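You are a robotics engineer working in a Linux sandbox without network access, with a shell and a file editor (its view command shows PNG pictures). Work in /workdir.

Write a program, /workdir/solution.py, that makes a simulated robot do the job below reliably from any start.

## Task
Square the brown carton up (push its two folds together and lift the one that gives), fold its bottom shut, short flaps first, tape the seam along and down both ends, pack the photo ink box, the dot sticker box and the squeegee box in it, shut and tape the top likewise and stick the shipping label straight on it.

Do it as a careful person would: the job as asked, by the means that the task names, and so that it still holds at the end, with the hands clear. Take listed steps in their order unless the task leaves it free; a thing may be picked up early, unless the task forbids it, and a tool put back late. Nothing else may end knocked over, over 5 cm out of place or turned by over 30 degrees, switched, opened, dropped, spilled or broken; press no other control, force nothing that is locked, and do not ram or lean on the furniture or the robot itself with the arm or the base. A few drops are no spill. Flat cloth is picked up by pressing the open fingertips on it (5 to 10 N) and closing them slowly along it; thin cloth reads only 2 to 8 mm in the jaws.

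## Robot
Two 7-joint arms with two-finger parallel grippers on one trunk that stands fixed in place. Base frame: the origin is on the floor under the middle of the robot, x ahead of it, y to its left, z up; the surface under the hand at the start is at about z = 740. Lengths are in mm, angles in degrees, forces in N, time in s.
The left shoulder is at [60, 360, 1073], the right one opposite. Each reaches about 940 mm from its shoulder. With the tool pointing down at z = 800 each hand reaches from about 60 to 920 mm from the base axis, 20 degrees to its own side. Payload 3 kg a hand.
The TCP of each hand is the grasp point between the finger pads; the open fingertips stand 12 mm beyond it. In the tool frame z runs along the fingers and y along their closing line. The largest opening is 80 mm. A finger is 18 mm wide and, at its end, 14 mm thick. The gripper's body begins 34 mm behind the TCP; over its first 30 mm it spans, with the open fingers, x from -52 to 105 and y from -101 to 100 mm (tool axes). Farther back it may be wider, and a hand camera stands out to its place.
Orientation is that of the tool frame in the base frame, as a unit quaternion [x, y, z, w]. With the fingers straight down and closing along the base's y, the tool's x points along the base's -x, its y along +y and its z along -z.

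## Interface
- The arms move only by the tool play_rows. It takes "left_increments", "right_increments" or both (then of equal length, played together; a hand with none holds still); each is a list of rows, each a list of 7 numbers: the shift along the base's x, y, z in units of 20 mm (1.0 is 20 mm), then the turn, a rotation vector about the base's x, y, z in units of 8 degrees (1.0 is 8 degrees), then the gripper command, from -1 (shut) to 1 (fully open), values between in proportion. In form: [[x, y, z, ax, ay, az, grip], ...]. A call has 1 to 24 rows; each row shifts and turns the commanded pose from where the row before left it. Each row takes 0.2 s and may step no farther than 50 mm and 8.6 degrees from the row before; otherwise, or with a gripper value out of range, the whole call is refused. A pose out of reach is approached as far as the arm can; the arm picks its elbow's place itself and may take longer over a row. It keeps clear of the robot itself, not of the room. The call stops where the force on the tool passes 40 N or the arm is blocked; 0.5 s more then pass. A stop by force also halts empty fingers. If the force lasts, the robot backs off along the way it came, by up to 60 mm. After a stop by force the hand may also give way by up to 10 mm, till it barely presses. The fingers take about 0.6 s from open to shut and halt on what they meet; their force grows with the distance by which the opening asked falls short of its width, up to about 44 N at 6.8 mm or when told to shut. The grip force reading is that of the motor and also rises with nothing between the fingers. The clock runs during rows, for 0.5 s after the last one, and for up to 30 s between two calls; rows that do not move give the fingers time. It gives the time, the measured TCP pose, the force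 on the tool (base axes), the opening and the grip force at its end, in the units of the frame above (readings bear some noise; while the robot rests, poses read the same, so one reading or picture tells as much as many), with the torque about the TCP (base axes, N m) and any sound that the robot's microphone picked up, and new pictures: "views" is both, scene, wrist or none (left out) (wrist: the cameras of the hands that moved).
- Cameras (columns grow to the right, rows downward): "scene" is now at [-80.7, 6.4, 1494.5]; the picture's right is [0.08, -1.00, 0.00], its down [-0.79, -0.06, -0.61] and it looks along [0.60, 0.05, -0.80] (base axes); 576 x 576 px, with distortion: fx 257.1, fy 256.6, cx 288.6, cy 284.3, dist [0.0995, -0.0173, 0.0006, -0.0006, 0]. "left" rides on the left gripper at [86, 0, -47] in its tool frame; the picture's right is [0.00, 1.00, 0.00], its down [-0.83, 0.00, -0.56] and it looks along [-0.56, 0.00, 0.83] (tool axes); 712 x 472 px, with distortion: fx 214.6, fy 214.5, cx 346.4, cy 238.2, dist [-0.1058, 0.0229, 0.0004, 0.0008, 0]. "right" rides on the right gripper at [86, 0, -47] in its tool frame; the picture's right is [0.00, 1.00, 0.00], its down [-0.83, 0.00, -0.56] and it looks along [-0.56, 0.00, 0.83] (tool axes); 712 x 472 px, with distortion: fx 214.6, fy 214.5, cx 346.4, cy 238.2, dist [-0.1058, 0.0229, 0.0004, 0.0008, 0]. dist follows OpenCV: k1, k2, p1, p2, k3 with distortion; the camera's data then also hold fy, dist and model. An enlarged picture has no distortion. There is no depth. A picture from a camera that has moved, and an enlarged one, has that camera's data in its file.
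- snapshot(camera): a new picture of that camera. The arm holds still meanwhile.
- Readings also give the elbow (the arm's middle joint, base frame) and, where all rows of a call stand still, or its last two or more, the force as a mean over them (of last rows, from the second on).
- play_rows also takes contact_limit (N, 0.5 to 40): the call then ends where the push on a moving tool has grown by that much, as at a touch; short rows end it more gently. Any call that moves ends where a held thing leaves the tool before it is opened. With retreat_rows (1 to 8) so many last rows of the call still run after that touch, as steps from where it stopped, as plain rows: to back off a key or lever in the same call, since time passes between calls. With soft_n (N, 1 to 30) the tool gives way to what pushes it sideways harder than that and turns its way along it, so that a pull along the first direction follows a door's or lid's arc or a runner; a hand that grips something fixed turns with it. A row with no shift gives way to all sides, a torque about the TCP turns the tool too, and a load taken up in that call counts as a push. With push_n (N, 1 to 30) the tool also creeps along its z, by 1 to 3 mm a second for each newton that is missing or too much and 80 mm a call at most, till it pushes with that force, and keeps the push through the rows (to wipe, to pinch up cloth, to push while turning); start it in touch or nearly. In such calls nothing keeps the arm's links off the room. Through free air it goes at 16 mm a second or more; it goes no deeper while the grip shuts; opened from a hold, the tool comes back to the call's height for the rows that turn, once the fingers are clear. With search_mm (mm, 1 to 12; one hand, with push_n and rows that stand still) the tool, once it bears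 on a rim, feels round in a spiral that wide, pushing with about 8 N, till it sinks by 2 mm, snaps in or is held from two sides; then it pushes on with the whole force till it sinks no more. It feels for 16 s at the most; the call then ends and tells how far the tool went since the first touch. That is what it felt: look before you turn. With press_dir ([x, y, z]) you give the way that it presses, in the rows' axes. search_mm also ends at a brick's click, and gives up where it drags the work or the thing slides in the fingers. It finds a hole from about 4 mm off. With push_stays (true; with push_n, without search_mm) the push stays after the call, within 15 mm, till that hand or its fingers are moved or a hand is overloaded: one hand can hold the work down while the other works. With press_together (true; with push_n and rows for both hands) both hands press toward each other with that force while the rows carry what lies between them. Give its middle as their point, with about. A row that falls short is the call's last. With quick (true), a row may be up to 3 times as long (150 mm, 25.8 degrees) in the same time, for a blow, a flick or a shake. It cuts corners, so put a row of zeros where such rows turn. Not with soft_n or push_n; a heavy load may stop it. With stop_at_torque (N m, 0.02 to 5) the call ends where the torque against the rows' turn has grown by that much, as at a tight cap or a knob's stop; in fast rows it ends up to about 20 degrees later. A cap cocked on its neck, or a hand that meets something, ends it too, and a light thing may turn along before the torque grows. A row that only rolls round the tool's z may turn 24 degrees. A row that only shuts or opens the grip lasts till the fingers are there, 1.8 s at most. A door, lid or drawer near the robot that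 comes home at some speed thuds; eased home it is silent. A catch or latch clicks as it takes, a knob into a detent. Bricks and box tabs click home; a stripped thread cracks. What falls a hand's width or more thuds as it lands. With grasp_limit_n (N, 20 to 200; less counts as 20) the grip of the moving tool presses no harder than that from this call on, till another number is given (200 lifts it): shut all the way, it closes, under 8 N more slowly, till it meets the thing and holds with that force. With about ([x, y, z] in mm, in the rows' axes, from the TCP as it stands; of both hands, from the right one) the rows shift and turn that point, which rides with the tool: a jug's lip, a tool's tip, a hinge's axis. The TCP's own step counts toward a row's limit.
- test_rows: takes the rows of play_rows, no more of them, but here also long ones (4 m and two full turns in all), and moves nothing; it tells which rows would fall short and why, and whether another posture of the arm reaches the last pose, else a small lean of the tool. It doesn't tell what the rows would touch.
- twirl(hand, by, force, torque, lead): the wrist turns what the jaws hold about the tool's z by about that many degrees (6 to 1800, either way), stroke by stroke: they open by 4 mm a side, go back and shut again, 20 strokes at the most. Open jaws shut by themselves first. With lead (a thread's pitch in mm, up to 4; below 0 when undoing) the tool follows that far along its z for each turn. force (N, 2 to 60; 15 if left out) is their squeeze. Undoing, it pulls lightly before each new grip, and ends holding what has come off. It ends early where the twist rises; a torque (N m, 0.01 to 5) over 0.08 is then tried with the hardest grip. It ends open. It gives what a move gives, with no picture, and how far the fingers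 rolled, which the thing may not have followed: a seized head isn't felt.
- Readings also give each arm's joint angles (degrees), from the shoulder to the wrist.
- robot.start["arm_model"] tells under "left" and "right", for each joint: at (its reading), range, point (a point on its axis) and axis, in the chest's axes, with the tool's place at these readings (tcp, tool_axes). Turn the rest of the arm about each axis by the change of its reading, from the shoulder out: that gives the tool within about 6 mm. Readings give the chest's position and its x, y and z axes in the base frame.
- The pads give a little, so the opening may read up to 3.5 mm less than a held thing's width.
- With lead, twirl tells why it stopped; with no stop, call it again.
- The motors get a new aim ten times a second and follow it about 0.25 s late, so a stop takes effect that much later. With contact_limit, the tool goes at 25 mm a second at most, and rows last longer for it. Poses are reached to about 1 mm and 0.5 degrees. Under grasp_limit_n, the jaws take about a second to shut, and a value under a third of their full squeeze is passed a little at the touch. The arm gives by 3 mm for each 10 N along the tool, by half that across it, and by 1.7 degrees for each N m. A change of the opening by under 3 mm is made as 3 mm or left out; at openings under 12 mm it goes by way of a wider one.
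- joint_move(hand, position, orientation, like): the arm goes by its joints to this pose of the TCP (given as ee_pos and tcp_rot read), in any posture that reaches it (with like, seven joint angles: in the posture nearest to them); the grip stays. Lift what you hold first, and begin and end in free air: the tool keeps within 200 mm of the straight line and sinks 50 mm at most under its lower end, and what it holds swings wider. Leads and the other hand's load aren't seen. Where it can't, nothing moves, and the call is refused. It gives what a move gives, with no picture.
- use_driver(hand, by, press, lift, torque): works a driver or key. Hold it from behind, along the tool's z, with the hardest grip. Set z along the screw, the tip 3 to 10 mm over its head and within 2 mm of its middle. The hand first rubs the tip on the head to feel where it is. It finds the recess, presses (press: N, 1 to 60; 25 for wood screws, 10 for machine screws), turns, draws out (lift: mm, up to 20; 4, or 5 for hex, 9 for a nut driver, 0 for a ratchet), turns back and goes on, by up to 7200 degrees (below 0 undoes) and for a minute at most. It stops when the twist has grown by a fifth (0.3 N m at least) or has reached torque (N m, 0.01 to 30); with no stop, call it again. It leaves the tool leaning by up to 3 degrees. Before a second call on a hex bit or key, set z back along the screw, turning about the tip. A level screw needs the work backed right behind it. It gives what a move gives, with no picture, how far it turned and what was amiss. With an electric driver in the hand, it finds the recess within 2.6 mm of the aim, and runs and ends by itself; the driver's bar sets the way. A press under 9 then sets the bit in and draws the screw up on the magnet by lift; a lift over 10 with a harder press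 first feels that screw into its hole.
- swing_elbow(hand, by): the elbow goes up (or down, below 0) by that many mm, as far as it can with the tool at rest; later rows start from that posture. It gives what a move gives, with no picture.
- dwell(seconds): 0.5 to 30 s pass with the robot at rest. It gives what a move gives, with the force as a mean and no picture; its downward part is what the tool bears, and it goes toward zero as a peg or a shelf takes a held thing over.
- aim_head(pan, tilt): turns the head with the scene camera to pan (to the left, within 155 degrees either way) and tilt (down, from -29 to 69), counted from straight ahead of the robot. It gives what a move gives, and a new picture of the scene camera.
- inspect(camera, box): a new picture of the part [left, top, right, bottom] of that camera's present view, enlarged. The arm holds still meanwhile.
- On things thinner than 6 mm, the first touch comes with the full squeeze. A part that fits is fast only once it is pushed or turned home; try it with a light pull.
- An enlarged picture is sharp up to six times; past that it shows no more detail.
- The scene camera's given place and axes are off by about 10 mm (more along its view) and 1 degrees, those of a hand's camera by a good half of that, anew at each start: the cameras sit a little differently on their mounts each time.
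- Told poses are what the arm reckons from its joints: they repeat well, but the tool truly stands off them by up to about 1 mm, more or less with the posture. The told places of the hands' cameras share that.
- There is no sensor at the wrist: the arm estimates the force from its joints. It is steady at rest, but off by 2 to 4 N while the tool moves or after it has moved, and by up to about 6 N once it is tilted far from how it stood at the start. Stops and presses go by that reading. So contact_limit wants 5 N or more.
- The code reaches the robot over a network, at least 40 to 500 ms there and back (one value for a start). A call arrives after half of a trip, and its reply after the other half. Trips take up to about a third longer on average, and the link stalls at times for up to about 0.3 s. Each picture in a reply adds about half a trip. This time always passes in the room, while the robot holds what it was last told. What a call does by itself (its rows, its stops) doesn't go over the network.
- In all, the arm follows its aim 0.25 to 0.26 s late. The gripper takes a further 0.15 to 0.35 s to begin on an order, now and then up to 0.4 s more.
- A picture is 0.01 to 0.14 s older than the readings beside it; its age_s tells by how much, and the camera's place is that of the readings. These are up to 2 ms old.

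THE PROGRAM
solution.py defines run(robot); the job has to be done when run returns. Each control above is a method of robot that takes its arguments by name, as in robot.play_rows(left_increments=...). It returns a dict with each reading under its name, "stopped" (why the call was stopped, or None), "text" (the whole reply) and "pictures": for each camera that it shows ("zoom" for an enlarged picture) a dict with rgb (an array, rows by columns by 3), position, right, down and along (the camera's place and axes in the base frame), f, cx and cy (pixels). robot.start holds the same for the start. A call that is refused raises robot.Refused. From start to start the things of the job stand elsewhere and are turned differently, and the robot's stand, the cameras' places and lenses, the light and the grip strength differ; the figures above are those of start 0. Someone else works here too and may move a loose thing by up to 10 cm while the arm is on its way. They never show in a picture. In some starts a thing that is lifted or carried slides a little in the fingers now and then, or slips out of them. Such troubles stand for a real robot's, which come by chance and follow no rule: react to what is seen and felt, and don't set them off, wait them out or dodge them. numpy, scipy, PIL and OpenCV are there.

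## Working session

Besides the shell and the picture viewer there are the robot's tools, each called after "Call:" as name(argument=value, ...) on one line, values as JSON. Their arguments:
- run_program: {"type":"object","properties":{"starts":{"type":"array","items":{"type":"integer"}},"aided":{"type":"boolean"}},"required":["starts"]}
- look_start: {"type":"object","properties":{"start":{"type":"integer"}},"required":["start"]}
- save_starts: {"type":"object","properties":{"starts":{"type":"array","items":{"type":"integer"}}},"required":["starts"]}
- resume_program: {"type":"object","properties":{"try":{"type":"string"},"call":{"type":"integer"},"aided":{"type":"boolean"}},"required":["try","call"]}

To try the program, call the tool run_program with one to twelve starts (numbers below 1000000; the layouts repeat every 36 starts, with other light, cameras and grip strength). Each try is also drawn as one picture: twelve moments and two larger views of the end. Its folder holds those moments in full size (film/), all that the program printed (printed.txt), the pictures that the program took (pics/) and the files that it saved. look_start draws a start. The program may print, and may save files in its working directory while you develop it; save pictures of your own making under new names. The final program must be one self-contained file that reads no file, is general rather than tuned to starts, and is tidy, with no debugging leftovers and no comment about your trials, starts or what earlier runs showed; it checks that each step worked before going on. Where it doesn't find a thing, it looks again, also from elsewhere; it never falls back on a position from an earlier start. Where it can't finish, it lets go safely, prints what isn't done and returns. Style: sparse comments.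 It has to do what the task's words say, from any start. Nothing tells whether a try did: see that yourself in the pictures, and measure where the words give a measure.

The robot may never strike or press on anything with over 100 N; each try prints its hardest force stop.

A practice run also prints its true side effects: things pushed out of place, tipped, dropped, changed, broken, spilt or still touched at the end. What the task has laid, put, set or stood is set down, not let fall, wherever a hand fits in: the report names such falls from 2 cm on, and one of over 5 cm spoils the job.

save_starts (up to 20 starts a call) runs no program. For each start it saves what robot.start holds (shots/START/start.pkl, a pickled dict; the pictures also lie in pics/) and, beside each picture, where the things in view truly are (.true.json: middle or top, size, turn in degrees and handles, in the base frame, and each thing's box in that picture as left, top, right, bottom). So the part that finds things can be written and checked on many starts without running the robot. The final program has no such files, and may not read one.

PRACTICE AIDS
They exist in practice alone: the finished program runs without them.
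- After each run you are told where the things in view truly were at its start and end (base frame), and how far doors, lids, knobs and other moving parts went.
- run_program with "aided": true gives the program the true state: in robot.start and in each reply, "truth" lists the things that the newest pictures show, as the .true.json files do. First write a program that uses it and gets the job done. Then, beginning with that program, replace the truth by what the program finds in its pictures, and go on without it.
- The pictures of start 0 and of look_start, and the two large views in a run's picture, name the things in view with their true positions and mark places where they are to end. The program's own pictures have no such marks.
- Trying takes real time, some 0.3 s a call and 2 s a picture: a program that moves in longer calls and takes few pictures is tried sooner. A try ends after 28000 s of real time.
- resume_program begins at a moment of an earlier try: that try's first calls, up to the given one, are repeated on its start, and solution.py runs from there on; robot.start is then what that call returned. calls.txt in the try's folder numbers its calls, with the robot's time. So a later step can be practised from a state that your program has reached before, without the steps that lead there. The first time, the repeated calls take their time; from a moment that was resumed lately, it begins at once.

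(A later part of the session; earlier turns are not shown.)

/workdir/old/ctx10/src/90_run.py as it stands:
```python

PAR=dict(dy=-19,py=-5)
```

```bash
cd /workdir; cat src/00_base.py src/10_arm.py src/20_things.py
```

```text
"""Squares up a flat carton, tapes its bottom, packs it, tapes its top and labels it."""
import contextlib
import copy
import functools
import itertools
import cv2
import numpy as np
from scipy.spatial.transform import Rotation

TABLE=740.0
HANDS=('left','right')
OTHER={'left':'right','right':'left'}
SIDE={'left':1,'right':-1}
Z=np.array([0.0,0.0,1.0])

class Trouble(Exception):
    """A step did not go as planned."""

def expect(condition,otherwise):
    if not condition: raise Trouble(otherwise)

def vec(*values): return np.array(values,float)
def norm(v,axis=-1): return np.linalg.norm(v,axis=axis)
def unit(v): return np.asarray(v,float)/norm(v)
def sin(a): return np.sin(np.radians(a))
def cos(a): return np.cos(np.radians(a))
def heading(a): return vec(cos(a),sin(a),0)
def bearing(v): return float(np.degrees(np.arctan2(v[1],v[0])))
def wrap(a,period=360): return (a+period/2)%period-period/2
def turn(axis,angle): return Rotation.from_rotvec(unit(axis)*np.radians(angle)).as_matrix()
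def spin(a): return np.array([[cos(a),-sin(a),0],[sin(a),cos(a),0],[0,0,1]])
def on_table(p): return vec(p[0],p[1],TABLE)

def frame(z,x):
    z=unit(z); x=unit(x-z*np.dot(x,z))
    return np.column_stack([x,np.cross(z,x),z])

def lean(toward,angle,camera_low=True):
    """Fingers down and tipped toward a level direction, closing across it."""
    x=toward*cos(angle)+Z*sin(angle)
    return frame(toward*sin(angle)-Z*cos(angle),-x if camera_low else x)

def tip(point,R,opening=0):
    """The pose whose lowest fingertip corner is level with the point."""
    return point-12*R[:,2]+Z*(9*abs(R[2,0])+(opening/2+14)*abs(R[2,1])),R,opening

def shifted(pose,by,opening=None): return pose[0]+by,pose[1],pose[2] if opening is None else opening

def ease(n):
    k=np.arange(n); speed=np.minimum(1,np.minimum((k+1)/2,(n-k-0.5)/2.5))
    return np.cumsum(speed)/speed.sum()

class Glide:
    """A straight move; the tool's z swings the short way and the tool rolls about it."""
    def __init__(self,a,b,long_way=False):
        self.p,self.R,self.shift,self.opening=a[0],a[1],b[0]-a[0],b[2]
        axis=np.cross(a[1][:,2],b[1][:,2])
        self.swing=axis/(norm(axis)+1e-12)*np.arctan2(norm(axis),a[1][:,2]@b[1][:,2])
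        self.roll=bearing((Rotation.from_rotvec(self.swing).as_matrix()@a[1]).T@b[1][:,0])
        if long_way: self.roll-=360*np.sign(self.roll)
    def at(self,k): return self.p+self.shift*k,Rotation.from_rotvec(self.swing*k).as_matrix()@self.R@spin(self.roll*k),self.opening
    def steps(self,mm,degrees): return max(norm(self.shift)/mm,np.hypot(self.roll,np.degrees(norm(self.swing)))/degrees)

class Box:
    SIGNS=np.array(list(itertools.product((-1,1),repeat=3)))
    def __init__(self,middle,axes,half): self.middle,self.axes,self.half=middle,axes,np.asarray(half,float)
    def corners(self): return self.middle+(Box.SIGNS*self.half)@self.axes.T
    def distance(self,points):
        q=abs((points-self.middle)@self.axes)-self.half
        return norm(np.maximum(q,0))+np.minimum(q.max(-1),0)

def disc(middle,radius,half): return np.array([middle+radius*heading(a)+Z*z for a in range(0,360,15) for z in (-half,half)])

def shell(low,high,pitch):
    axes=[np.linspace(a,b,int((b-a)/pitch)+2) for a,b in zip(low,high)]
    points=np.stack(np.meshgrid(*axes),-1).reshape(-1,3)
    return points[((points==low)|(points==high)).any(1)]

FINGER=shell((-9,0,-37),(9,1,12),7)
PALM=np.vstack([shell((-21,-101,-100),(21,101,-35),12),shell((-31,-45,-110),(31,45,-70),15),shell((-52,-15,-85),(-30,15,-48),10),
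                shell((75,-14,-85),(105,14,-56),10),shell((21,-6,-80),(75,6,-62),12),
                [44*heading(a)-Z*z for a in range(0,360,20) for z in range(110,230,15)]])

def hand_points(pose):
    finger=FINGER.copy(); finger[:,1]=pose[2]/2+finger[:,1]*np.interp(finger[:,2],[-37,12],[25,14])
    return pose[0]+np.vstack([finger,finger*(1,-1,1),PALM])@pose[1].T

def clearance(poses,boxes):
    points=np.vstack([hand_points(pose) for pose in poses]); gap=40
    for box in boxes:
        near=points[abs((points-box.middle)@box.axes[:,2])<box.half[2]+gap]
        gap=box.distance(near).min(initial=gap)
    return gap

class Arm:
    """Kinematics of one arm for many postures at once, with balls for its bulk."""
    RADII=vec(*[60]*8,35,35,60,60,46,46,46,26,26,26,26,20,20,26,26,50,25)
    BENDS=np.vstack([np.zeros(7),np.random.default_rng(0).uniform(-1,1,(40,7))*(60,50,60,30,60,50,30)])
    CORES=np.r_[RADII[:-4],12,12,RADII[-2:]]
    EMPTY=np.array([(0,0,-150)]*2)
    def __init__(self,model,chest,side):
        self.side=side; self.zero=np.array(model['at']); self.low,self.high=(np.array(model['range'])+(5.0,-5.0)).T
        self.points=np.array(model['point'])+chest; self.axes=np.array([unit(a) for a in model['axis']])
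        self.tcp=np.array(model['tcp'])+chest; self.tool=Rotation.from_matrix(np.array(model['tool_axes']).T).as_matrix()
        self.load=Arm.EMPTY
        self.cross=[np.cross(np.eye(3),a) for a in self.axes]
        self.seeds=self.low+(self.high-self.low)*np.random.default_rng(0).uniform(0.12,0.88,(90,7))
    def forward(self,q):
        n=len(q); R=np.tile(np.eye(3),(n,1,1)); t=np.zeros((n,3)); points,axes=np.empty((2,n,7,3))
        angle=(q-self.zero)[:,:,None,None]; s,c=sin(angle),1-cos(angle)
        for i,K in enumerate(self.cross):
            points[:,i]=R@self.points[i]+t; axes[:,i]=R@self.axes[i]
            R=R+R@(s[:,i]*K+c[:,i]*(K@K)); t=points[:,i]-R@self.points[i]
        return R@self.tcp+t,R@self.tool,points,axes
    def solve(self,pose,q,rounds):
        """Least joint motion toward a pose; a joint at its end stays there."""
        for k in range(rounds+1):
            state=p,R,points,axes=self.forward(q)
            miss=np.hstack([(pose[0]-p)/1000,Rotation.from_matrix(pose[1]@R.transpose(0,2,1)).as_rotvec()])
            if k==rounds: return q,norm(miss*[1000,1000,1000,300,300,300]),state
            J=np.concatenate([np.cross(axes,p[:,None]-points)/1000,axes],2)
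            for _ in range(2):
                change=(J@np.linalg.solve(J.transpose(0,2,1)@J+1e-5*np.eye(6),miss[...,None]))[...,0]
                stuck=np.where(change>0,q>=self.high,q<=self.low); J[stuck]=0
                if not stuck.any(): break
            q=np.clip(q+np.degrees(change*np.minimum(1,0.4/(abs(change).max(1,keepdims=True)+1e-9))),self.low,self.high)
    def postures(self,pose,q):
        kept=[]; seeds=np.vstack([q,self.seeds])
        for rounds in (22,8):
            found,miss,_=self.solve(pose,seeds,rounds)
            for x in found[(miss<2)&(abs(found[:,[0,2]]).max(1)<140)]:
                if not kept or abs(x-kept).max(1).min()>7: kept.append(x)
            if not kept: break
            seeds=np.repeat(kept,3,0); seeds+=np.random.default_rng(0).normal(0,16,seeds.shape)
        return np.array(kept).reshape(-1,7)
    def balls(self,state):
        p,R,P,W=state; W=W*np.where(np.arange(7)%2,1,-self.side)[:,None]
        C=[P[:,2]-k*W[:,2] for k in (220,150,80)]+[P[:,3]+k*W[:,3] for k in (-60,0,60)]+[P[:,4]-k*W[:,4] for k in (300,220)]
        C+=[P[:,4]-k*W[:,4]-75*W[:,5] for k in (150,80)]+[P[:,5]+k*W[:,5] for k in (-70,10)]+[P[:,6]-k*W[:,6] for k in (160,95,30)]
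        C+=[p+R@vec(0,y,-70) for y in (-75,-25,25,75)]+[p+R@vec(90,0,-68),p+R@vec(-35,0,-68),p+R@vec(0,28,-12),p+R@vec(0,-28,-12)]+[p+R@x for x in self.load]
        return np.stack(C,1)
    def comfort(self,q,state):
        """Degrees left to the joint limits; less where the shoulder is wound up, the arm stretched or the elbow near the table or the head's post."""
        elbow=state[2][:,3]; stretch=norm(state[2][:,5]-state[2][:,1]); limits=4+np.minimum(q-self.low,self.high-q).min(1)
        return np.min([limits,8+(135-abs(q[:,[0,2]]).max(1))/2,720-stretch,q[:,3]-20,(elbow[:,2]-930)/5,(norm(elbow[:,:2]-(-110,0))-160)/3],0)
    def spare(self,pose):
        """How much farther the wrist could reach."""
        way=pose[0]-210*pose[1][:,2]-self.points[1]; axial=way@pose[1][:,2]
        return 720-np.hypot(axial,np.sqrt(way@way-axial**2)-88)
    def follow(self,poses,q):
        score=np.full(len(q),30.0); trace=[]
        for pose in poses:
            was=q; q,miss,state=self.solve(pose,q,3); trace.append(self.balls(state))
            score=np.min([score,self.comfort(q,state),np.where(miss>3,-50,99),(50-abs(q-was).max(1))/2],0)
        return q,score,np.stack(trace,1)

def apart(a,b):
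    """Score for the gap between two arms' ball traces."""
    a,b,radii=a[...,:-4,:],b[...,:-4,:],Arm.RADII[:-4]
    square=(a*a).sum(-1)[...,None]+(b*b).sum(-1)[...,None,:]-2*a@np.swapaxes(b,-1,-2)
    return ((np.sqrt(abs(square))-radii[:,None]-radii).min((-3,-2,-1))-10)/1.5

def dense(steps,held):
    """Closely spaced poses of both hands along steps, each a dict of poses by hand."""
    path={h:[steps[0].get(h,held[h])] for h in HANDS}
    for step in steps[1:]:
        glides={h:Glide(path[h][-1],step.get(h,path[h][-1])) for h in HANDS}
        n=int(max(g.steps(40,10) for g in glides.values()))+1
        for h,g in glides.items(): path[h]+=[g.at(k/n) for k in range(1,n+1)]
    return path

class Way:
    """One arm's way to the start of a path: a glide or joint moves, and the postures these end in."""
    def __init__(self,glide,postures,cost,score,transit):
        self.glide,self.postures,self.cost,self.score,self.transit=glide,postures,cost,score,transit
        self.trace=self.end=None

class Plan:
    def __init__(self,score,value,rise,entry,ways,order):
        self.score,self.value,self.rise,self.entry,self.ways,self.order=score,value,rise,entry,ways,order
        self.elbow_room=apart(ways['left'].trace,ways['right'].trace)

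class Bot:
    """Moves the two arms by absolute poses (place, axes, opening)."""
    def __init__(self,robot):
        self.robot=robot; self.last=start=robot.start
        self.arm={h:Arm(start['arm_model'][h],np.array(start['chest position']),SIDE[h]) for h in HANDS}
        self.aim={h:self.pose(h) for h in HANDS}
        self.room=[]
    def pose(self,h): return np.array(self.last[h+'_ee_pos']),Rotation.from_quat(self.last[h+'_tcp_rot']).as_matrix(),self.width(h)
    def width(self,h): return self.last[h+'_grip_width']
    def force(self,h): return np.array(self.last[h+'_wrist_force'])
    def squeeze(self,left): return (self.force('left')-self.force('right'))@left/2
    def joints(self,h): return np.array(self.last[h+'_joint angles'])
    def balls(self,h): return self.arm[h].balls(self.arm[h].forward(self.joints(h)[None]))[0]

    def play(self,steps,**options):
        """One row for each step. Returns whether a touch, where one is asked for, ended the move."""
        rows={h:[] for h in steps[0]}
        for step in steps:
            for h,(p,R,opening) in step.items():
                twist=Rotation.from_matrix(R@self.aim[h][1].T).as_rotvec(degrees=True)
                rows[h].append(np.r_[(p-self.aim[h][0])/20,twist/8,np.clip(opening/40-1,-1,1)].tolist()); self.aim[h]=p,R,opening
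        for i in range(0,len(steps),24):
            try:
                self.last=self.robot.play_rows(**{h+'_increments':rows[h][i:i+24] for h in rows},**options)
                fault=self.last['stopped'] or next((str(v) for k,v in self.last.items() if 'out of reach' in k),None)
                touched='contact_limit' in options and bool(self.last['stopped']) and 'left the tool' not in fault
            except self.robot.Refused as refusal: fault,touched=str(refusal),False
            if fault:
                for h in rows: self.aim[h]=self.pose(h)[:2]+self.aim[h][2:]
                if touched: return True
                raise Trouble(fault)
        return False
    def sweep(self,glides,step=45,swing=8.4,hold=0,**options):
        need=max(g.steps(step,swing) for g in glides.values()); n=1 if need*step<=6 else 3
        while np.diff(np.r_[0,ease(n)]).max()*need>1: n+=1
        return self.play([{h:g.at(k) for h,g in glides.items()} for k in np.r_[ease(n),np.ones(hold)]],**options)
    def go(self,poses,**options): return self.sweep({h:Glide(self.aim[h],pose) for h,pose in poses.items()},**options)
    def settle(self,poses,**options):
        """The same, and later moves make up for what the unloaded arms fell short by."""
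        self.go(poses,hold=1,**options)
        for h in poses: self.aim[h]=self.pose(h)[:2]+self.aim[h][2:]
    def grip(self,h,opening,**options): self.go({h:shifted(self.aim[h],0,opening)},hold=2,**options)

    def raised(self,h,pose,ceiling):
        lowest=np.r_[hand_points(pose)[:,2],pose[0][2]+self.arm[h].load@pose[1][2]-Arm.RADII[-2:]].min()
        if lowest>=ceiling: return pose
        pose=shifted(pose,Z*(ceiling-lowest)); inward=unit((self.arm[h].points[1]-pose[0])*(1,1,0))
        return shifted(pose,inward*max(0,25-self.arm[h].spare(pose))*1.2)
    def free(self,trace):
        """Score for the gap between ball traces and the room."""
        gap=(trace[...,:15,2]-Arm.RADII[:15]-TABLE).min((-2,-1))
        for box in self.room: gap=np.minimum(gap,(box.distance(trace)-Arm.CORES).min((-2,-1)))
        return gap/1.5
    def passable(self,trace,ceiling,slack):
        dip=(trace[...,2]-Arm.RADII)[...,6:].min((-2,-1))-ceiling
        return np.minimum(self.free(trace)+slack,40+dip)
    def ways(self,h,rise,entry,ceiling):
        arm=self.arm[h]; q=self.joints(h)[None]
        if entry is None: return [Way(None,q,0,30,self.balls(h)[None].repeat(11,0))]
        up=Glide(self.aim[h],rise); q=arm.follow([up.at(k) for k in np.linspace(0,1,6)],q)[0]; out=[]
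        slack=max(0,20-arm.comfort(q,arm.forward(q))[0]); fade=np.linspace(1,0,11)
        for long_way in (False,True):
            glide=Glide(rise,entry,long_way); n=10*(int(glide.steps(40,10)/10)+1)
            if abs(glide.roll)<300:
                end,score,trace=arm.follow([glide.at(k/n) for k in range(n+1)],q); trace=trace[0,::n//10]
                out.append(Way(glide,end,long_way,min(score[0]+min(slack,15)*(score[0]>0),self.passable(trace,ceiling,slack)),trace))
        ends=arm.postures(entry,q); stops=np.vstack([ends,arm.postures(rise,q)[::2]])
        for end in ends:
            middle=(q+end)/2
            for vias in (middle,np.vstack([middle+Arm.BENDS,stops])):
                lines=end+(q-end)*fade[:,None]+(vias-middle)[:,None]*(1-abs(2*fade-1))[:,None]; state=arm.forward(lines.reshape(-1,7))
                traces=arm.balls(state).reshape(len(vias),11,-1,3); comfort=arm.comfort(lines.reshape(-1,7),state).reshape(-1,11)
                scores=np.minimum((comfort+slack*fade).min(1),self.passable(traces,ceiling,slack))
                wander=norm(state[0].reshape(-1,11,1,3)-np.linspace(rise[0],entry[0],11)).min(2).max(1)
                costs=2+np.maximum(wander-100,0)/25+norm(vias-q)/80+norm(vias-end)/80; i=(np.minimum(scores,18)-costs).argmax()
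                if scores[i]>min(comfort[0,-1],15)-2 and wander[i]<130: break
            out.append(Way(None,lines[i,[5,10] if i else [10]],costs[i],scores[i],traces[i]))
        return out
    def options(self,h,ways,poses):
        ends,scores,traces=self.arm[h].follow(poses,np.array([way.postures[-1] for way in ways]))
        for way,end,score,trace in zip(ways,ends,np.minimum(scores,self.free(traces)),traces):
            way.end,way.score,way.trace=end,min(way.score,score),trace
        return ways
    def best_trace(self,h,poses):
        """Score and ball trace of the arm's best posture for a path, from wherever."""
        starts=self.arm[h].postures(poses[0],self.joints(h))
        if not len(starts): return -50,None
        _,scores,traces=self.arm[h].follow(poses,starts); scores=np.minimum(scores,self.free(traces))
        return scores.max(),traces[scores.argmax()]
    def plan(self,steps,ceiling,later=None):
        """Picks postures for the hands in the first step that last through all steps.

        The hands get there above the ceiling. Later steps are those that the left arm
        goes on to without a break, while the right one starts anew."""
        rise={h:self.raised(h,self.aim[h],ceiling) for h in steps[0]}
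        entry={h:self.raised(h,steps[0][h],ceiling) for h in steps[0]}
        path=dense([entry]+steps,self.aim)
        ways={h:self.options(h,self.ways(h,rise.get(h),entry.get(h),ceiling),path[h]) for h in HANDS}
        if later:
            path=dense(later,{h:path[h][-1] for h in HANDS}); right=self.best_trace('right',path['right'])[1]
            _,scores,traces=self.arm['left'].follow(path['left'],np.array([way.end for way in ways['left']]))
            if right is not None: scores=np.minimum(scores,apart(traces,right))
            for way,score in zip(ways['left'],np.minimum(scores,self.free(traces))): way.score=min(way.score,score)
        best=None; shortlist=[sorted(ways[h],key=lambda way:way.cost-min(way.score,20))[:12] for h in HANDS]
        for a,b in itertools.product(*shortlist):
            if best and min(a.score,b.score,20)-a.cost-b.cost<=best.value: continue
            orders=[(min(apart(a.transit,b.transit[:1]),apart(a.transit[-1:],b.transit),20),HANDS),
                    (min(apart(a.transit[:1],b.transit),apart(a.transit,b.transit[-1:]),20),HANDS[::-1])]
            if a.glide and b.glide: orders.insert(0,(min(apart(a.transit,b.transit),20),None))
            passing,order=max(orders,key=lambda o:o[0])
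            score=min(a.score,b.score,passing,apart(a.trace,b.trace)); value=score-a.cost-b.cost
            if not best or value>best.value: best=Plan(score,value,rise,entry,dict(left=a,right=b),order)
        return best
    def enter(self,plan):
        """Takes the hands over the ceiling to above the first step of a plan."""
        if plan is None or plan.score<0: raise Trouble('no posture fits the move')
        if any(norm(plan.rise[h][0]-self.aim[h][0])>1 for h in plan.rise): self.go(plan.rise)
        if plan.order is None: self.sweep({h:plan.ways[h].glide for h in HANDS})
        for h in plan.order or ():
            if plan.ways[h].glide: self.sweep({h:plan.ways[h].glide})
            elif h in plan.entry:
                for posture in plan.ways[h].postures: self.swing(h,posture)
    def swing(self,h,posture,splits=2):
        """A joint move, in parts where the tool would stray far from the straight line or the robot finds no way."""
        q=self.joints(h); p,R=self.arm[h].forward(np.array([q,(q+posture)/2,posture]))[:2]
        whole=not splits or norm(p[1]-(p[0]+p[2])/2)<140
        if whole:
            try: self.last=self.robot.joint_move(hand=h,position=p[2].tolist(),orientation=Rotation.from_matrix(R[2]).as_quat().tolist(),like=posture.tolist())
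            except self.robot.Refused as refusal:
                if not splits: raise Trouble(str(refusal)) from None
                whole=False
        if not whole: self.swing(h,(q+posture)/2,splits-1); self.swing(h,posture,splits-1)
        self.aim[h]=self.pose(h)[:2]+self.aim[h][2:]
        if self.last['stopped']: raise Trouble(self.last['stopped'])
    def best(self,choices,ceiling,good=10):
        """Plans (steps, note) pairs in turn until one is good; returns the best plan and its note."""
        plans=[]
        for steps,note in choices:
            plans.append((self.plan(steps,ceiling),note))
            if plans[-1][0].score>=good: break
        return max(plans,key=lambda x:x[0].score,default=(None,None))
    def spare(self,steps): return min(self.arm[h].spare(pose) for step in steps for h,pose in step.items())
    def approach(self,steps,ceiling,later=None):
        """Takes the hands to above the first step; if that is a tight fit, by way of their places aside."""
        plan=self.plan(steps,ceiling,later); empty={h:ASIDE[h] for h in steps[0] if self.aim[h][2]>0}
        if plan.score<min(6,plan.elbow_room) and empty:
            detour=self.plan([empty],ceiling)
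            if detour.score>plan.score: self.enter(detour); plan=self.plan(steps,ceiling,later)
        self.enter(plan)
    def ready(self,steps,ceiling): self.approach(steps,ceiling); self.go(steps[0])

CARD=3.5
ITEMS={'photo ink box':(105,42,42),'dot sticker box':(58,56,38),'squeegee box':(90,54,24)}
SIZES={**ITEMS,'label feeder':(120,118,75)}
PAINT=dict(zip(ITEMS,('teal','purple','orange')))
LABEL_HEIGHT=75

class Thing:
    """A camera sees a thing as convex parts, each a colour and its corners. SPREAD is how unsure each of its numbers is."""
    SPREAD=vec(30,30,10)
    PERIOD=360
    def vary(self,by): self.middle,self.yaw=self.middle+vec(by[0],by[1],0),self.yaw+by[2]
    def like(self,**changes):
        other=copy.deepcopy(self); vars(other).update(changes)
        return other
    def near(self,other,mm=12,degrees=6): return norm(self.middle-other.middle)<mm and abs(wrap(self.yaw-other.yaw))<degrees

class Block(Thing):
    """A box that stands on the table, or on something of the given height."""
    PERIOD=180
    def __init__(self,name,middle,yaw,base=0): self.name,self.middle,self.yaw,self.base,self.size=name,on_table(middle),yaw,base,vec(*SIZES[name])
    def box(self): return Box(self.middle+Z*(self.base+self.size[2]/2),spin(self.yaw),self.size/2)
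    def faces(self):
        """The box as it may have come to rest."""
        sizes=sorted(self.size,reverse=True)
        return [self]+[self.like(size=vec(*sizes[:i],*sizes[i+1:],sizes[i])) for i in range(3) if abs(sizes[i]-self.size[2])>4]
    def parts(self): return [(PAINT[self.name],self.box().corners())]
    def outline(self): return self.middle+(shell(-self.size/2,self.size/2,20)+Z*self.size[2]/2)@spin(self.yaw).T

class Label(Thing):
    name='label'
    PERIOD=180
    def __init__(self,middle,yaw): self.middle,self.yaw=middle,yaw
    def parts(self): return [('white',Box(self.middle,spin(self.yaw),(38.3,57.5,0)).corners())]

class Feeder(Block):
    PERIOD=360
    def faces(self): return [self]
    def parts(self):
        back=heading(self.yaw+90); body=Box(self.middle+back*4.5+Z*36.7,spin(self.yaw),(59.3,53.5,36.7))
        return [('dark',body.corners())]+Label(self.middle-back*25.8+Z*LABEL_HEIGHT,self.yaw).parts()

class Carton(Thing):
    """Lying, its middle is that of the wall it lies on. The flaps are the upper ones: left, right, far, near."""
    name='carton'
    SPREAD=vec(30,30,10,8,4,4,4,4)
    PERIOD=180
    def __init__(self,middle,yaw,stance='lying',skew=2,flaps=(0,0,0,0)): self.middle,self.yaw,self.stance,self.skew,self.flaps=on_table(middle),yaw,stance,skew,vec(*flaps)
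    @property
    def left(self): return -heading(self.yaw)
    @property
    def far(self): return heading(self.yaw+90)
    @property
    def top(self): return 178.75 if self.stance=='inverted' else 104.75
    @property
    def ceiling(self): return TABLE+50+(160*sin(self.skew) if self.stance=='lying' else self.top+75*cos(self.flaps).max())
    def at(self,along,across,up=0): return self.middle+self.left*along+self.far*across+Z*(self.top+up)
    def outline(self):
        """Points round its foot."""
        side=-self.left*cos(self.skew)+self.far*sin(self.skew)
        if self.stance=='lying': return self.middle-self.left*75+shell((-180,-126,0),(180,126,10),20)@spin(self.yaw).T
        return self.middle+shell((-108,-78,0),(108,78,10),20)@np.array([self.left,side,Z])
    def vary(self,by):
        super().vary(by)
        if self.skew>10: self.skew+=by[3]
        if self.stance!='lying': self.flaps=self.flaps+by[4:]
    def parts(self):
        parts=[('card',plate.corners()) for plate in self.plates()]
        if self.stance=='upright': parts.append(('card',Box(self.middle+Z*3.5,spin(self.yaw),(103,77,3.4)).corners()))
        return parts
    def plates(self):
        u,v,up,base=-self.left,self.far,Z,self.middle+Z*(self.top-52.5)
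        if self.stance=='lying':
            v,up=Z,-self.far; base=self.middle+u*75*cos(self.skew)+Z*(75*sin(self.skew)+CARD)
        side=u*cos(self.skew)+v*sin(self.skew); out=u*sin(self.skew)-v*cos(self.skew); plates=[]
        walls=[(-105*u-1.3*out,-out,side,76,72.4,0),(105*u+1.3*out,out,side,76,72.4,0),(75*side+1.75*v,v,u,106,102.4,1.75),(-75*side-1.75*v,-v,u,106,102.4,1.75)]
        for (offset,normal,edge,half,flap_half,lift),angle in zip(walls,self.flaps):
            plates.append(Box(base+offset,np.column_stack([normal,edge,up]),(1.75,half,50.75)))
            along=up*cos(angle)-normal*sin(angle); length=37.3+lift/2
            plates.append(Box(base+offset+up*(49+lift)+along*length,np.column_stack([np.cross(edge,along),edge,along]),(1.75,flap_half,length)))
            if self.stance!='upright': plates.append(Box(base+offset-up*(49+lift+length),np.column_stack([normal,edge,up]),(1.75,flap_half,length)))
        return plates

class Gun(Thing):
    """The tape gun. Its x runs from the middle of the handle toward the roller, and z is up where it lies."""
    name='tape gun'
    ROLLER=vec(235,-33,0)
    ROLL=vec(127,25,0)
    GRIP=vec(35,0,0),lean(vec(1,0,0),30)
    def __init__(self,middle,yaw): self.middle,self.yaw=on_table(middle),yaw
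    SHAPE=[('red',Box(vec(5.5,0,-0.5),np.eye(3),(64.5,10.2,14.5)).corners()),('red',disc(vec(130,26.6,23.5),36.8,0)),('tape',disc(vec(130,26.6,-0.5),54.3,24))]
    def pose(self): return self.middle+Z*29,spin(self.yaw)
    def parts(self):
        middle,axes=self.pose()
        return [(colour,middle+corners@axes.T) for colour,corners in Gun.SHAPE]
    def boxes(self):
        parts=(((0,0,29),(60,12,17)),((127,25,29),(55,55,29)),((160,-20,29),(90,28,29)))
        return [Box(self.middle+spin(self.yaw)@vec(*middle),spin(self.yaw),half) for middle,half in parts]
    def grasp(self,along=35,tilt=30,camera_low=True,roll=0,height=29):
        axis=heading(self.yaw)
        return self.middle+Z*height+axis*along,turn(axis,roll)@lean(axis,tilt,camera_low),60

class HeldGun(Gun):
    """The gun in the jaws, where it can slide and turn. The grip is the hand's place and axes in the gun's frame."""
    SPREAD=vec(6,4,4)
    def __init__(self,hand,grip): self.hand,self.grip=hand,grip
    def vary(self,by): self.grip=self.grip[0]+vec(by[0],0,by[1]),turn(vec(0,1,0),by[2])@self.grip[1]
    def pose(self):
        axes=self.hand[1]@self.grip[1].T
        return self.hand[0]-axes@self.grip[0],axes
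```

```bash
cd /workdir; cat src/30_poses.py src/50_tape.py src/90_run.py
```

```text
def both(pose): return {h:pose(h) for h in HANDS}
def right_only(poses): return [dict(right=pose) for pose in poses]

def camera_hand(target,toward,tilt,distance):
    """The hand's camera looks at the target from that far, tipped from the vertical toward a level direction."""
    R=lean(toward,tilt-34)
    return target-distance*(toward*sin(tilt)-Z*cos(tilt))-R@vec(86,0,-47),R,80

ASIDE=dict(left=(vec(420,390,1160),lean(heading(10),15),80),right=(vec(480,-520,1060),lean(heading(25),10),80))

def drag_hands(k,z): return dict(left=(k.middle+k.left*55+Z*z,lean(-k.left,8),0),right=(k.middle-k.left*180+Z*z,lean(k.left,0,False),0))

def fold_hands(k,angle,squeeze=None,z=0,lag=False):
    """A fingertip edge in the crease of each fold of the lying carton, where a squeeze opens it best; the right one carries its fold up."""
    u=-k.left; x=80*np.clip((angle-25)/65,0,1)**1.3; late=np.clip((angle-45)/45,0,1); early=np.interp(angle,[14,45],[1,0])
    if squeeze is None: squeeze=np.interp(angle,[8,25,40],[9,3,0])
    if lag: x,late,early=80,1,0
    tilt=4+30*late+2*(1-early); L,R=lean(u,tilt),lean(-u,18*early-4,False)
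    left=k.middle+u*(x+0.8*squeeze-105)+Z*(1.9+18*sin(tilt)+np.interp(angle,[2,6,30],[0,2,3])+z)
    right=k.middle+u*(x-1.2*squeeze+105+150*cos(angle))+Z*(150*sin(angle)-3+6.3*early-8*late+z)
    return dict(left=(left-12*L[:,2]+9*L[:,0],L,50),right=(right-12*R[:,2]-9*R[:,0],R,50))

def pinch_hands(k,opening=0,z=0,out=75):
    """Each hand on one long flap of the upturned carton."""
    wall=75*(k.far*sin(k.skew)-k.left*cos(k.skew))+1.75*k.far
    return both(lambda h:(k.middle-SIDE[h]*(wall-k.left*out)+Z*(240+z),lean(-k.left*SIDE[h],28),opening))

def short_hands(k,x,z):
    """The back of a finger x inside each short flap's crease."""
    def hand(h):
        inward=-SIDE[h]*k.left; R=frame(inward*sin(10)-Z*cos(10),-k.far)
        return k.at(0,0,z-4.5)+inward*(x-105)-40*(inward*cos(10)+Z*sin(10))-12*R[:,2],R,80
    return both(hand)

def hold_hand(k,z): return tip(k.at(0,-42,z),lean(k.far,8),80)
def far_hand(k,across,z): return tip(k.at(70,across,z),lean(spin(np.interp(across,[65,150],[45,60]))@-k.far,45))
def near_hand(k,across,z): return tip(k.at(-50,-across,z),lean(k.far,12))
def straddle_hand(k,z): return tip(k.at(52,0,z),lean(spin(45)@-k.far,45),70)
def beside_hand(k,z): return tip(k.at(40,60,z),lean(spin(25)@-k.far,40))

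def long_arc(angle):
    flared=[(165,22),(158,22),(150,22),(141,27),(133,32),(120,42),(107,52)] if angle<-8 else [(130,57),(118,57),(106,57)]
    return flared+[(95,57),(85,57),(75,55),(65,50),(56,41),(49,31),(44,20),(40,9),(38,2),(38,-1)]

def long_steps(k):
    far,near=long_arc(k.flaps[2]),long_arc(k.flaps[3])
    steps=[dict(left=far_hand(k,*far[0]),right=hold_hand(k,100)),dict(right=hold_hand(k,-21))]+[dict(left=far_hand(k,*p)) for p in far[::3]]
    steps+=right_only([hold_hand(k,100),near_hand(k,near[0][0],90),near_hand(k,*near[0]),near_hand(k,*near[-1])])
    return steps+[dict(left=straddle_hand(k,-6))]

def gun_hand(k,grip,along,up,pitch):
    """The right hand's pose for the roller's axle over the seam, with the handle ahead and pitched up."""
    x=-cos(pitch)*k.left-sin(pitch)*Z; y=-sin(pitch)*k.left+cos(pitch)*Z; axes=np.column_stack([x,y,np.cross(x,y)])
    return k.at(along,0,up+1.75)+axes@(grip[0]-Gun.ROLLER),axes@grip[1],0

def roller_hand(k,grip,run,pitch,press,drag=2):
    """The same for a point run mm along the tape from mid seam, aimed so that the yielding arm presses with that force."""
    end=np.sign(run); over=abs(run)-108.5; normal=heading(90-end*90*np.clip(over/20,0,1))[:2]
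    axle=vec(end*min(abs(run),108.5),-max(over-20,0))+12*normal
    force=press*normal-drag*vec(normal[1],-normal[0])
    lever=200*vec(-sin(pitch),cos(pitch))-33*vec(cos(pitch),sin(pitch))
    along,up=axle-0.25*(force-(0,3.5))-4.4e-5*(force@lever-315*cos(pitch))*lever
    return gun_hand(k,grip,along,up,pitch)

def tape_steps(k,grip):
    first=[(-150,20,98),(-112,-52,100),(-112,5,100),(-105,9,80),(-40,10,80)]; rest=[(110,9,75),(135,14,60),(130,-4,36),(114,-58,34),(195,-10,55),(170,70,75),(0,90,85)]
    steps=right_only(gun_hand(k,grip,*p) for p in first)+[dict(left=p) for p in (straddle_hand(k,25),beside_hand(k,20),beside_hand(k,-8))]
    return steps+right_only(gun_hand(k,grip,*p) for p in rest)

def clamp_hands(middle,yaw,turned,tilt,squeeze):
    """Both hands' open fingertips on the end walls of a carton that is turned about its seam."""
    up=turn(-heading(yaw),turned)@Z
    def hand(h):
        inward=SIDE[h]*heading(yaw); R=frame(inward*cos(tilt)-up*sin(tilt),-up)
        return middle-inward*(108.5-squeeze+9*abs(sin(tilt)))-12*R[:,2],R,80
    return both(hand)

def flare_hands(k,long,angle,z=0):
    """A finger inside each short or each long flap; of the long ones the left hand takes the near one."""
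    def hand(h):
        out,R=SIDE[h]*k.left,lean(k.far,0)
        early=np.interp(angle,[-8,35],[1,0])*long
        if long: out,R=(-k.far,lean(-k.left,38,False)) if h=='left' else (k.far,turn(k.left,-10)@lean(k.left,12))
        point=k.at(15*long+12*early*SIDE[h],0,3.5*long-3.25)+out*(106.75-30*long+54*sin(angle)-2*cos(angle))+Z*(54*cos(angle)+2*sin(angle)+9*abs(R[2,0])+z)
        return point+40*R[:,1]*np.sign(R[:,1]@out)-12*R[:,2],R,80
    return both(hand)

def block_hand(block,angle,tilt,offset=0,roll=0,camera_low=False):
    """A grasp from above, with the fingers tipped toward that angle from the block's length and that far from its middle."""
    toward=heading(block.yaw+angle); R=turn(toward,roll)@lean(toward,tilt,camera_low)
    depth=min(14+27*abs(sin(roll)),block.size[2]-3-9*sin(tilt)-50*abs(sin(roll)))
    return block.middle+Z*(block.base+block.size[2]-depth)+toward*offset-12*R[:,2],R,80

    def gun_holds(self,*guns):
        """Paths for sliding the gun by the end of its handle through these places, the roomiest first."""
        found=[]
        for along,tilt,roll in itertools.product((-30,-42),(25,35,45),(0,-8,-15,-22)):
            how=along,tilt,False,roll,29-roll/3; holds=[gun.grasp(*how) for gun in guns]; spare=self.bot.spare(right_only(holds))
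            if spare>6 and hand_points(holds[0])[:,2].min()>TABLE+5: found.append((min(spare,25)+roll/2+along/4,how))
        return [how for _,how in sorted(found,reverse=True)]
    def move_gun(self,goal):
        gun=self.gun; bot=self.bot; holds=self.gun_holds(gun,goal); expect(holds,'the tape gun is out of reach')
        def path():
            a,b=gun.grasp(*holds[0]),goal.grasp(*holds[0])
            return right_only([shifted(a,-60*a[1][:,2]),a,shifted(b,0,0),shifted(b,-60*b[1][:,2])])
        self.hover(gun,path); steps=path(); self.gun_home=self.gun_home or gun.like()
        self.close_in(steps[1]); bot.grip('right',0); expect(bot.width('right')>15,'the handle is not in the fingers')
        bot.go(steps[2],step=12); bot.grip('right',60); bot.go(steps[3])
        gun.middle,gun.yaw=goal.middle,goal.yaw; self.look(gun)
    def take_gun(self):
        bot=self.bot; gun=self.gun; self.look(gun)
        if bot.arm['right'].spare(gun.grasp())<12:
            nearer=(gun.like(middle=gun.middle-(self.along*0.5+self.back*0.87)*pull) for pull in range(10,400,10))
            self.move_gun(next(g for g in nearer if bot.arm['right'].spare(g.grasp())>25))
        def path():
            grasp=gun.grasp(); back=heading(gun.yaw)
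            return right_only([shifted(grasp,Z*60-back*15),shifted(grasp,Z*30),grasp,shifted(grasp,Z*30,0),shifted(grasp,Z*280-back*120,0)])
        self.hover(gun,path); steps=path(); self.gun_home=self.gun_home or gun.like()
        bot.go(steps[1]); self.close_in(steps[2]); bot.grip('right',0)
        expect(19<bot.width('right')<26,'the handle is not in the fingers')
        self.hold_gun(Gun.GRIP); bot.go(steps[3],step=4); bot.go(steps[4],step=30)
    def hold_gun(self,grip):
        self.grip=grip
        self.bot.arm['right'].load=(np.array([Gun.ROLL,Gun.ROLLER])-grip[0])@grip[1] if grip else Arm.EMPTY
    def look_at_grip(self):
        held=HeldGun(self.bot.pose('right'),self.grip); views=self.eye.views(held,40)
        match=max((refine(held,views,reach) for reach in (12,30)),key=lambda match:match.value)
        expect(not match.wrong,'the tape gun has turned in the fingers')
        if match.sure: self.hold_gun(match.thing.grip)
    def roll(self,*keys):
        """Rolls through keys of (run, pitch, press[, drag])."""
        poses=[]
        for a,b in zip(keys,keys[1:]):
            n=int(max(abs(b[0]-a[0])/(3.5 if 108<abs(a[0]+b[0])/2<129 else 9),abs(b[1]-a[1])/5))+1
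            poses+=[roller_hand(self.carton,self.grip,*(vec(*a)+(vec(*b)-a)*i/n)) for i in range(1,n+1)]
        self.bot.play(right_only(poses))
    def tape(self):
        """One strip: up the right end, along the seam and down the left end, where it is torn off."""
        bot=self.bot; k=self.carton
        def gun(*where): return dict(right=gun_hand(k,self.grip,*where))
        bot.ready(tape_steps(k,self.grip),self.ceiling)
        self.look_at_grip()
        bot.go(gun(-150,20,98)); bot.go(gun(-135,-55,100),hold=2); hanging=bot.force('right')[2]
        self.roll((-181,100,-6,0),(-180,100,0,0),(-179.5,100,3,0),(-179,100,6,0))
        self.roll((-179,100,6),(-128.5,100,6))
        self.roll((-128.5,100,6),(-118,90,6),(-108.5,80,12),(-100,80,15))
        for _ in range(4):
            lack=15-(bot.force('right')[2]-hanging)
            if abs(lack)<3: break
            self.grip=self.grip[0]+vec(0.25*lack,0,0),self.grip[1]; bot.go(dict(right=roller_hand(k,self.grip,-100,80,15)),hold=2)
        self.roll((-100,80,15),(-40,80,15))
        bot.go(dict(left=straddle_hand(k,25))); bot.go(dict(left=beside_hand(k,20))); bot.go(dict(left=beside_hand(k,-8)),step=8)
        self.roll((-40,80,15),(60,79,15),(100,77,14),(108.5,76,11))
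        corner=[(119,9,75),(124,9,73),(130,11,68),(135,13,60),(136,10,52),(135,6,44),(134,2,38),(132,-2,34),(128,-3,34),(124,-3,34),(120,-3,34),(117,-3,34),(114.5,-3,34)]
        bot.play([gun(*p) for p in corner])
        self.roll((138,34,7),(180,34,7))
        for where in ((140,-45,40),(195,-10,55),(170,70,75),(0,90,85)): bot.go(gun(*where),swing=6)
        bot.go(dict(left=beside_hand(k,25))); bot.go(dict(left=shifted(beside_hand(k,100),k.left*130)))
    def park_gun(self):
        bot=self.bot; axes=spin(self.gun.yaw)
        rest=self.gun.middle+Z*29+axes@self.grip[0],axes@self.grip[1],0; over=shifted(rest,Z*110-axes[:,0]*40)
        bot.ready(right_only([shifted(rest,Z*250-axes[:,0]*120),over,rest]),self.ceiling)
        bot.go(dict(right=over)); bot.go(dict(right=shifted(rest,Z*40)),step=25); bot.go(dict(right=rest),step=8,contact_limit=8)
        bot.grip('right',60); self.hold_gun(None); bot.go(dict(right=shifted(over,0,60)))
    def check_tape(self):
        k=self.carton
        self.bot.ready([both(lambda h:camera_hand(k.at(108*SIDE[h],0,-30),-k.left*SIDE[h],50,230))],self.ceiling)
        self.look(k); views=self.eye.views(k,40)
        stretches=[([k.at(along,across) for along in range(first,first+61,10) for across in (-10,10)],Z) for first in (-98,-30,38)]
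        stretches+=[([k.at(108.5*end,across,-down) for down in range(8,45,6) for across in (-10,10)],k.left*end) for end in (-1,1)]
        self.taped.remove(k.stance)
        for points,normal in stretches:
            expect(max(shares(views,np.array(points),normal,lambda tone:tone[:,0]-tone[:,1]>0.78),default=1)>0.75,'the tape does not cover the seam and both ends')
        self.taped.add(k.stance)
    def return_gun(self):
        gun,home=self.gun,self.gun_home; self.look(gun)
        if gun.near(home,15,8): return
        goals=(home.like(middle=home.middle+(gun.middle-home.middle)*x) for x in np.linspace(0,1,11))
        self.move_gun(next((goal for goal in goals if self.gun_holds(gun,goal)),home))
        expect(gun.near(home,45,25),'the tape gun is not back in its place')

    def square_up(self):
        if self.carton.stance=='lying':
            if self.carton.skew<10: self.drag(); self.tidy()
            if self.carton.skew<25: self.open_up()
            self.stand()
        if abs(self.carton.skew-90)>=7: self.square()
    def seal(self):
        k=self.carton
        if k.flaps[:2].min()<40: self.fold_short()
        if k.stance=='upright' or self.troubles: self.slide()
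        self.fold_long(); self.take_gun(); self.tape(); self.taped.add(k.stance); self.park_gun()
    def shut(self):
        if self.carton.stance not in self.taped: self.seal()
        self.check_tape()
    def turn_over(self):
        if self.carton.stance=='inverted': self.flip()
    def fill(self,name):
        if name in self.packed: return
        if self.carton.flaps.max()>=-45: self.flare()
        self.pack(name)

    def let_go(self):
        """Puts back what the hands carry, opens them and draws them out of the work."""
        bot=self.bot
        with contextlib.suppress(Trouble):
            if self.grip and bot.width('right')>15: bot.go(dict(right=shifted(bot.aim['right'],Z*20)),step=10); self.park_gun()
        with contextlib.suppress(Trouble):
            if self.held and bot.width(self.held[0])>15: bot.ready([dict([self.held[:1]+(shifted(self.held[1],Z*60),)])],self.ceiling); self.set_down(*self.held)
        holding=[h for h in HANDS if bot.aim[h][2]==0 and bot.width(h)>0.8]
        with contextlib.suppress(Trouble):
            if holding: bot.go({h:shifted(bot.aim[h],Z*(TABLE+30-bot.aim[h][0][2])) for h in holding},contact_limit=7)
        with contextlib.suppress(Trouble):
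            if holding: bot.go({h:shifted(bot.aim[h],0,min(80,bot.width(h)+30)) for h in holding},hold=2)
        self.hold_gun(None); self.held=None
        for h in HANDS:
            p,R,_=pose=bot.aim[h]
            with contextlib.suppress(Trouble):
                if p[2]<self.ceiling: bot.go({h:shifted(pose,Z*(10+60*max(R[2,2],0))-60*R[:,2])},step=15)
    def recover(self):
        """Lets go, and finds everything anew."""
        self.let_go()
        if not self.carton: return
        lost={thing.name:thing.faces() for thing in self.blocks.values()}; views=[]
        lost.update({Carton.name:[self.carton]+[self.goal]*(self.goal not in (None,self.carton)),Gun.name:[self.gun]})
        for more in self.tour():
            views+=more
            for name,shapes in list(lost.items()):
                found=self.seek(shapes,views)
                if found: vars(lost.pop(name)[0]).update(vars(found))
            if not lost: return
        for name in set(lost)&set(ITEMS):
            if self.shows_inside(name,views): del lost[name],self.blocks[name]; self.packed[name]=0
        expect(not lost,'not in view: '+', '.join(lost))
    def steps(self):
        steps=[('find the things',self.survey),('square the carton up',self.square_up),('shut and tape the bottom',self.shut),('turn the carton over',self.turn_over)]
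        steps+=[(f'pack the {name}',functools.partial(self.fill,name)) for name in ITEMS]
        return steps+[('shut and tape the top',self.shut),('put the tape gun back',self.return_gun),('stick the label on',self.label)]
    def work(self):
        """Takes the steps in turn, each a few times if need be, and returns those that are left undone."""
        steps=self.steps()
        while steps and self.troubles<5:
            try:
                if self.troubles: self.recover()
                steps[0][1](); del steps[0]; self.troubles=0
            except Trouble as trouble:
                print(f'Trying to {steps[0][0]}: {trouble}'); self.troubles+=1
        return [name for name,_ in steps]

def run(robot):
    job=Job(robot); undone=job.work()
    if undone: job.let_go()
    with contextlib.suppress(Trouble): job.bot.ready([ASIDE],job.ceiling)
    print('Not done: '+'; '.join(undone) if undone else 'The carton is packed, taped and labelled.')
```

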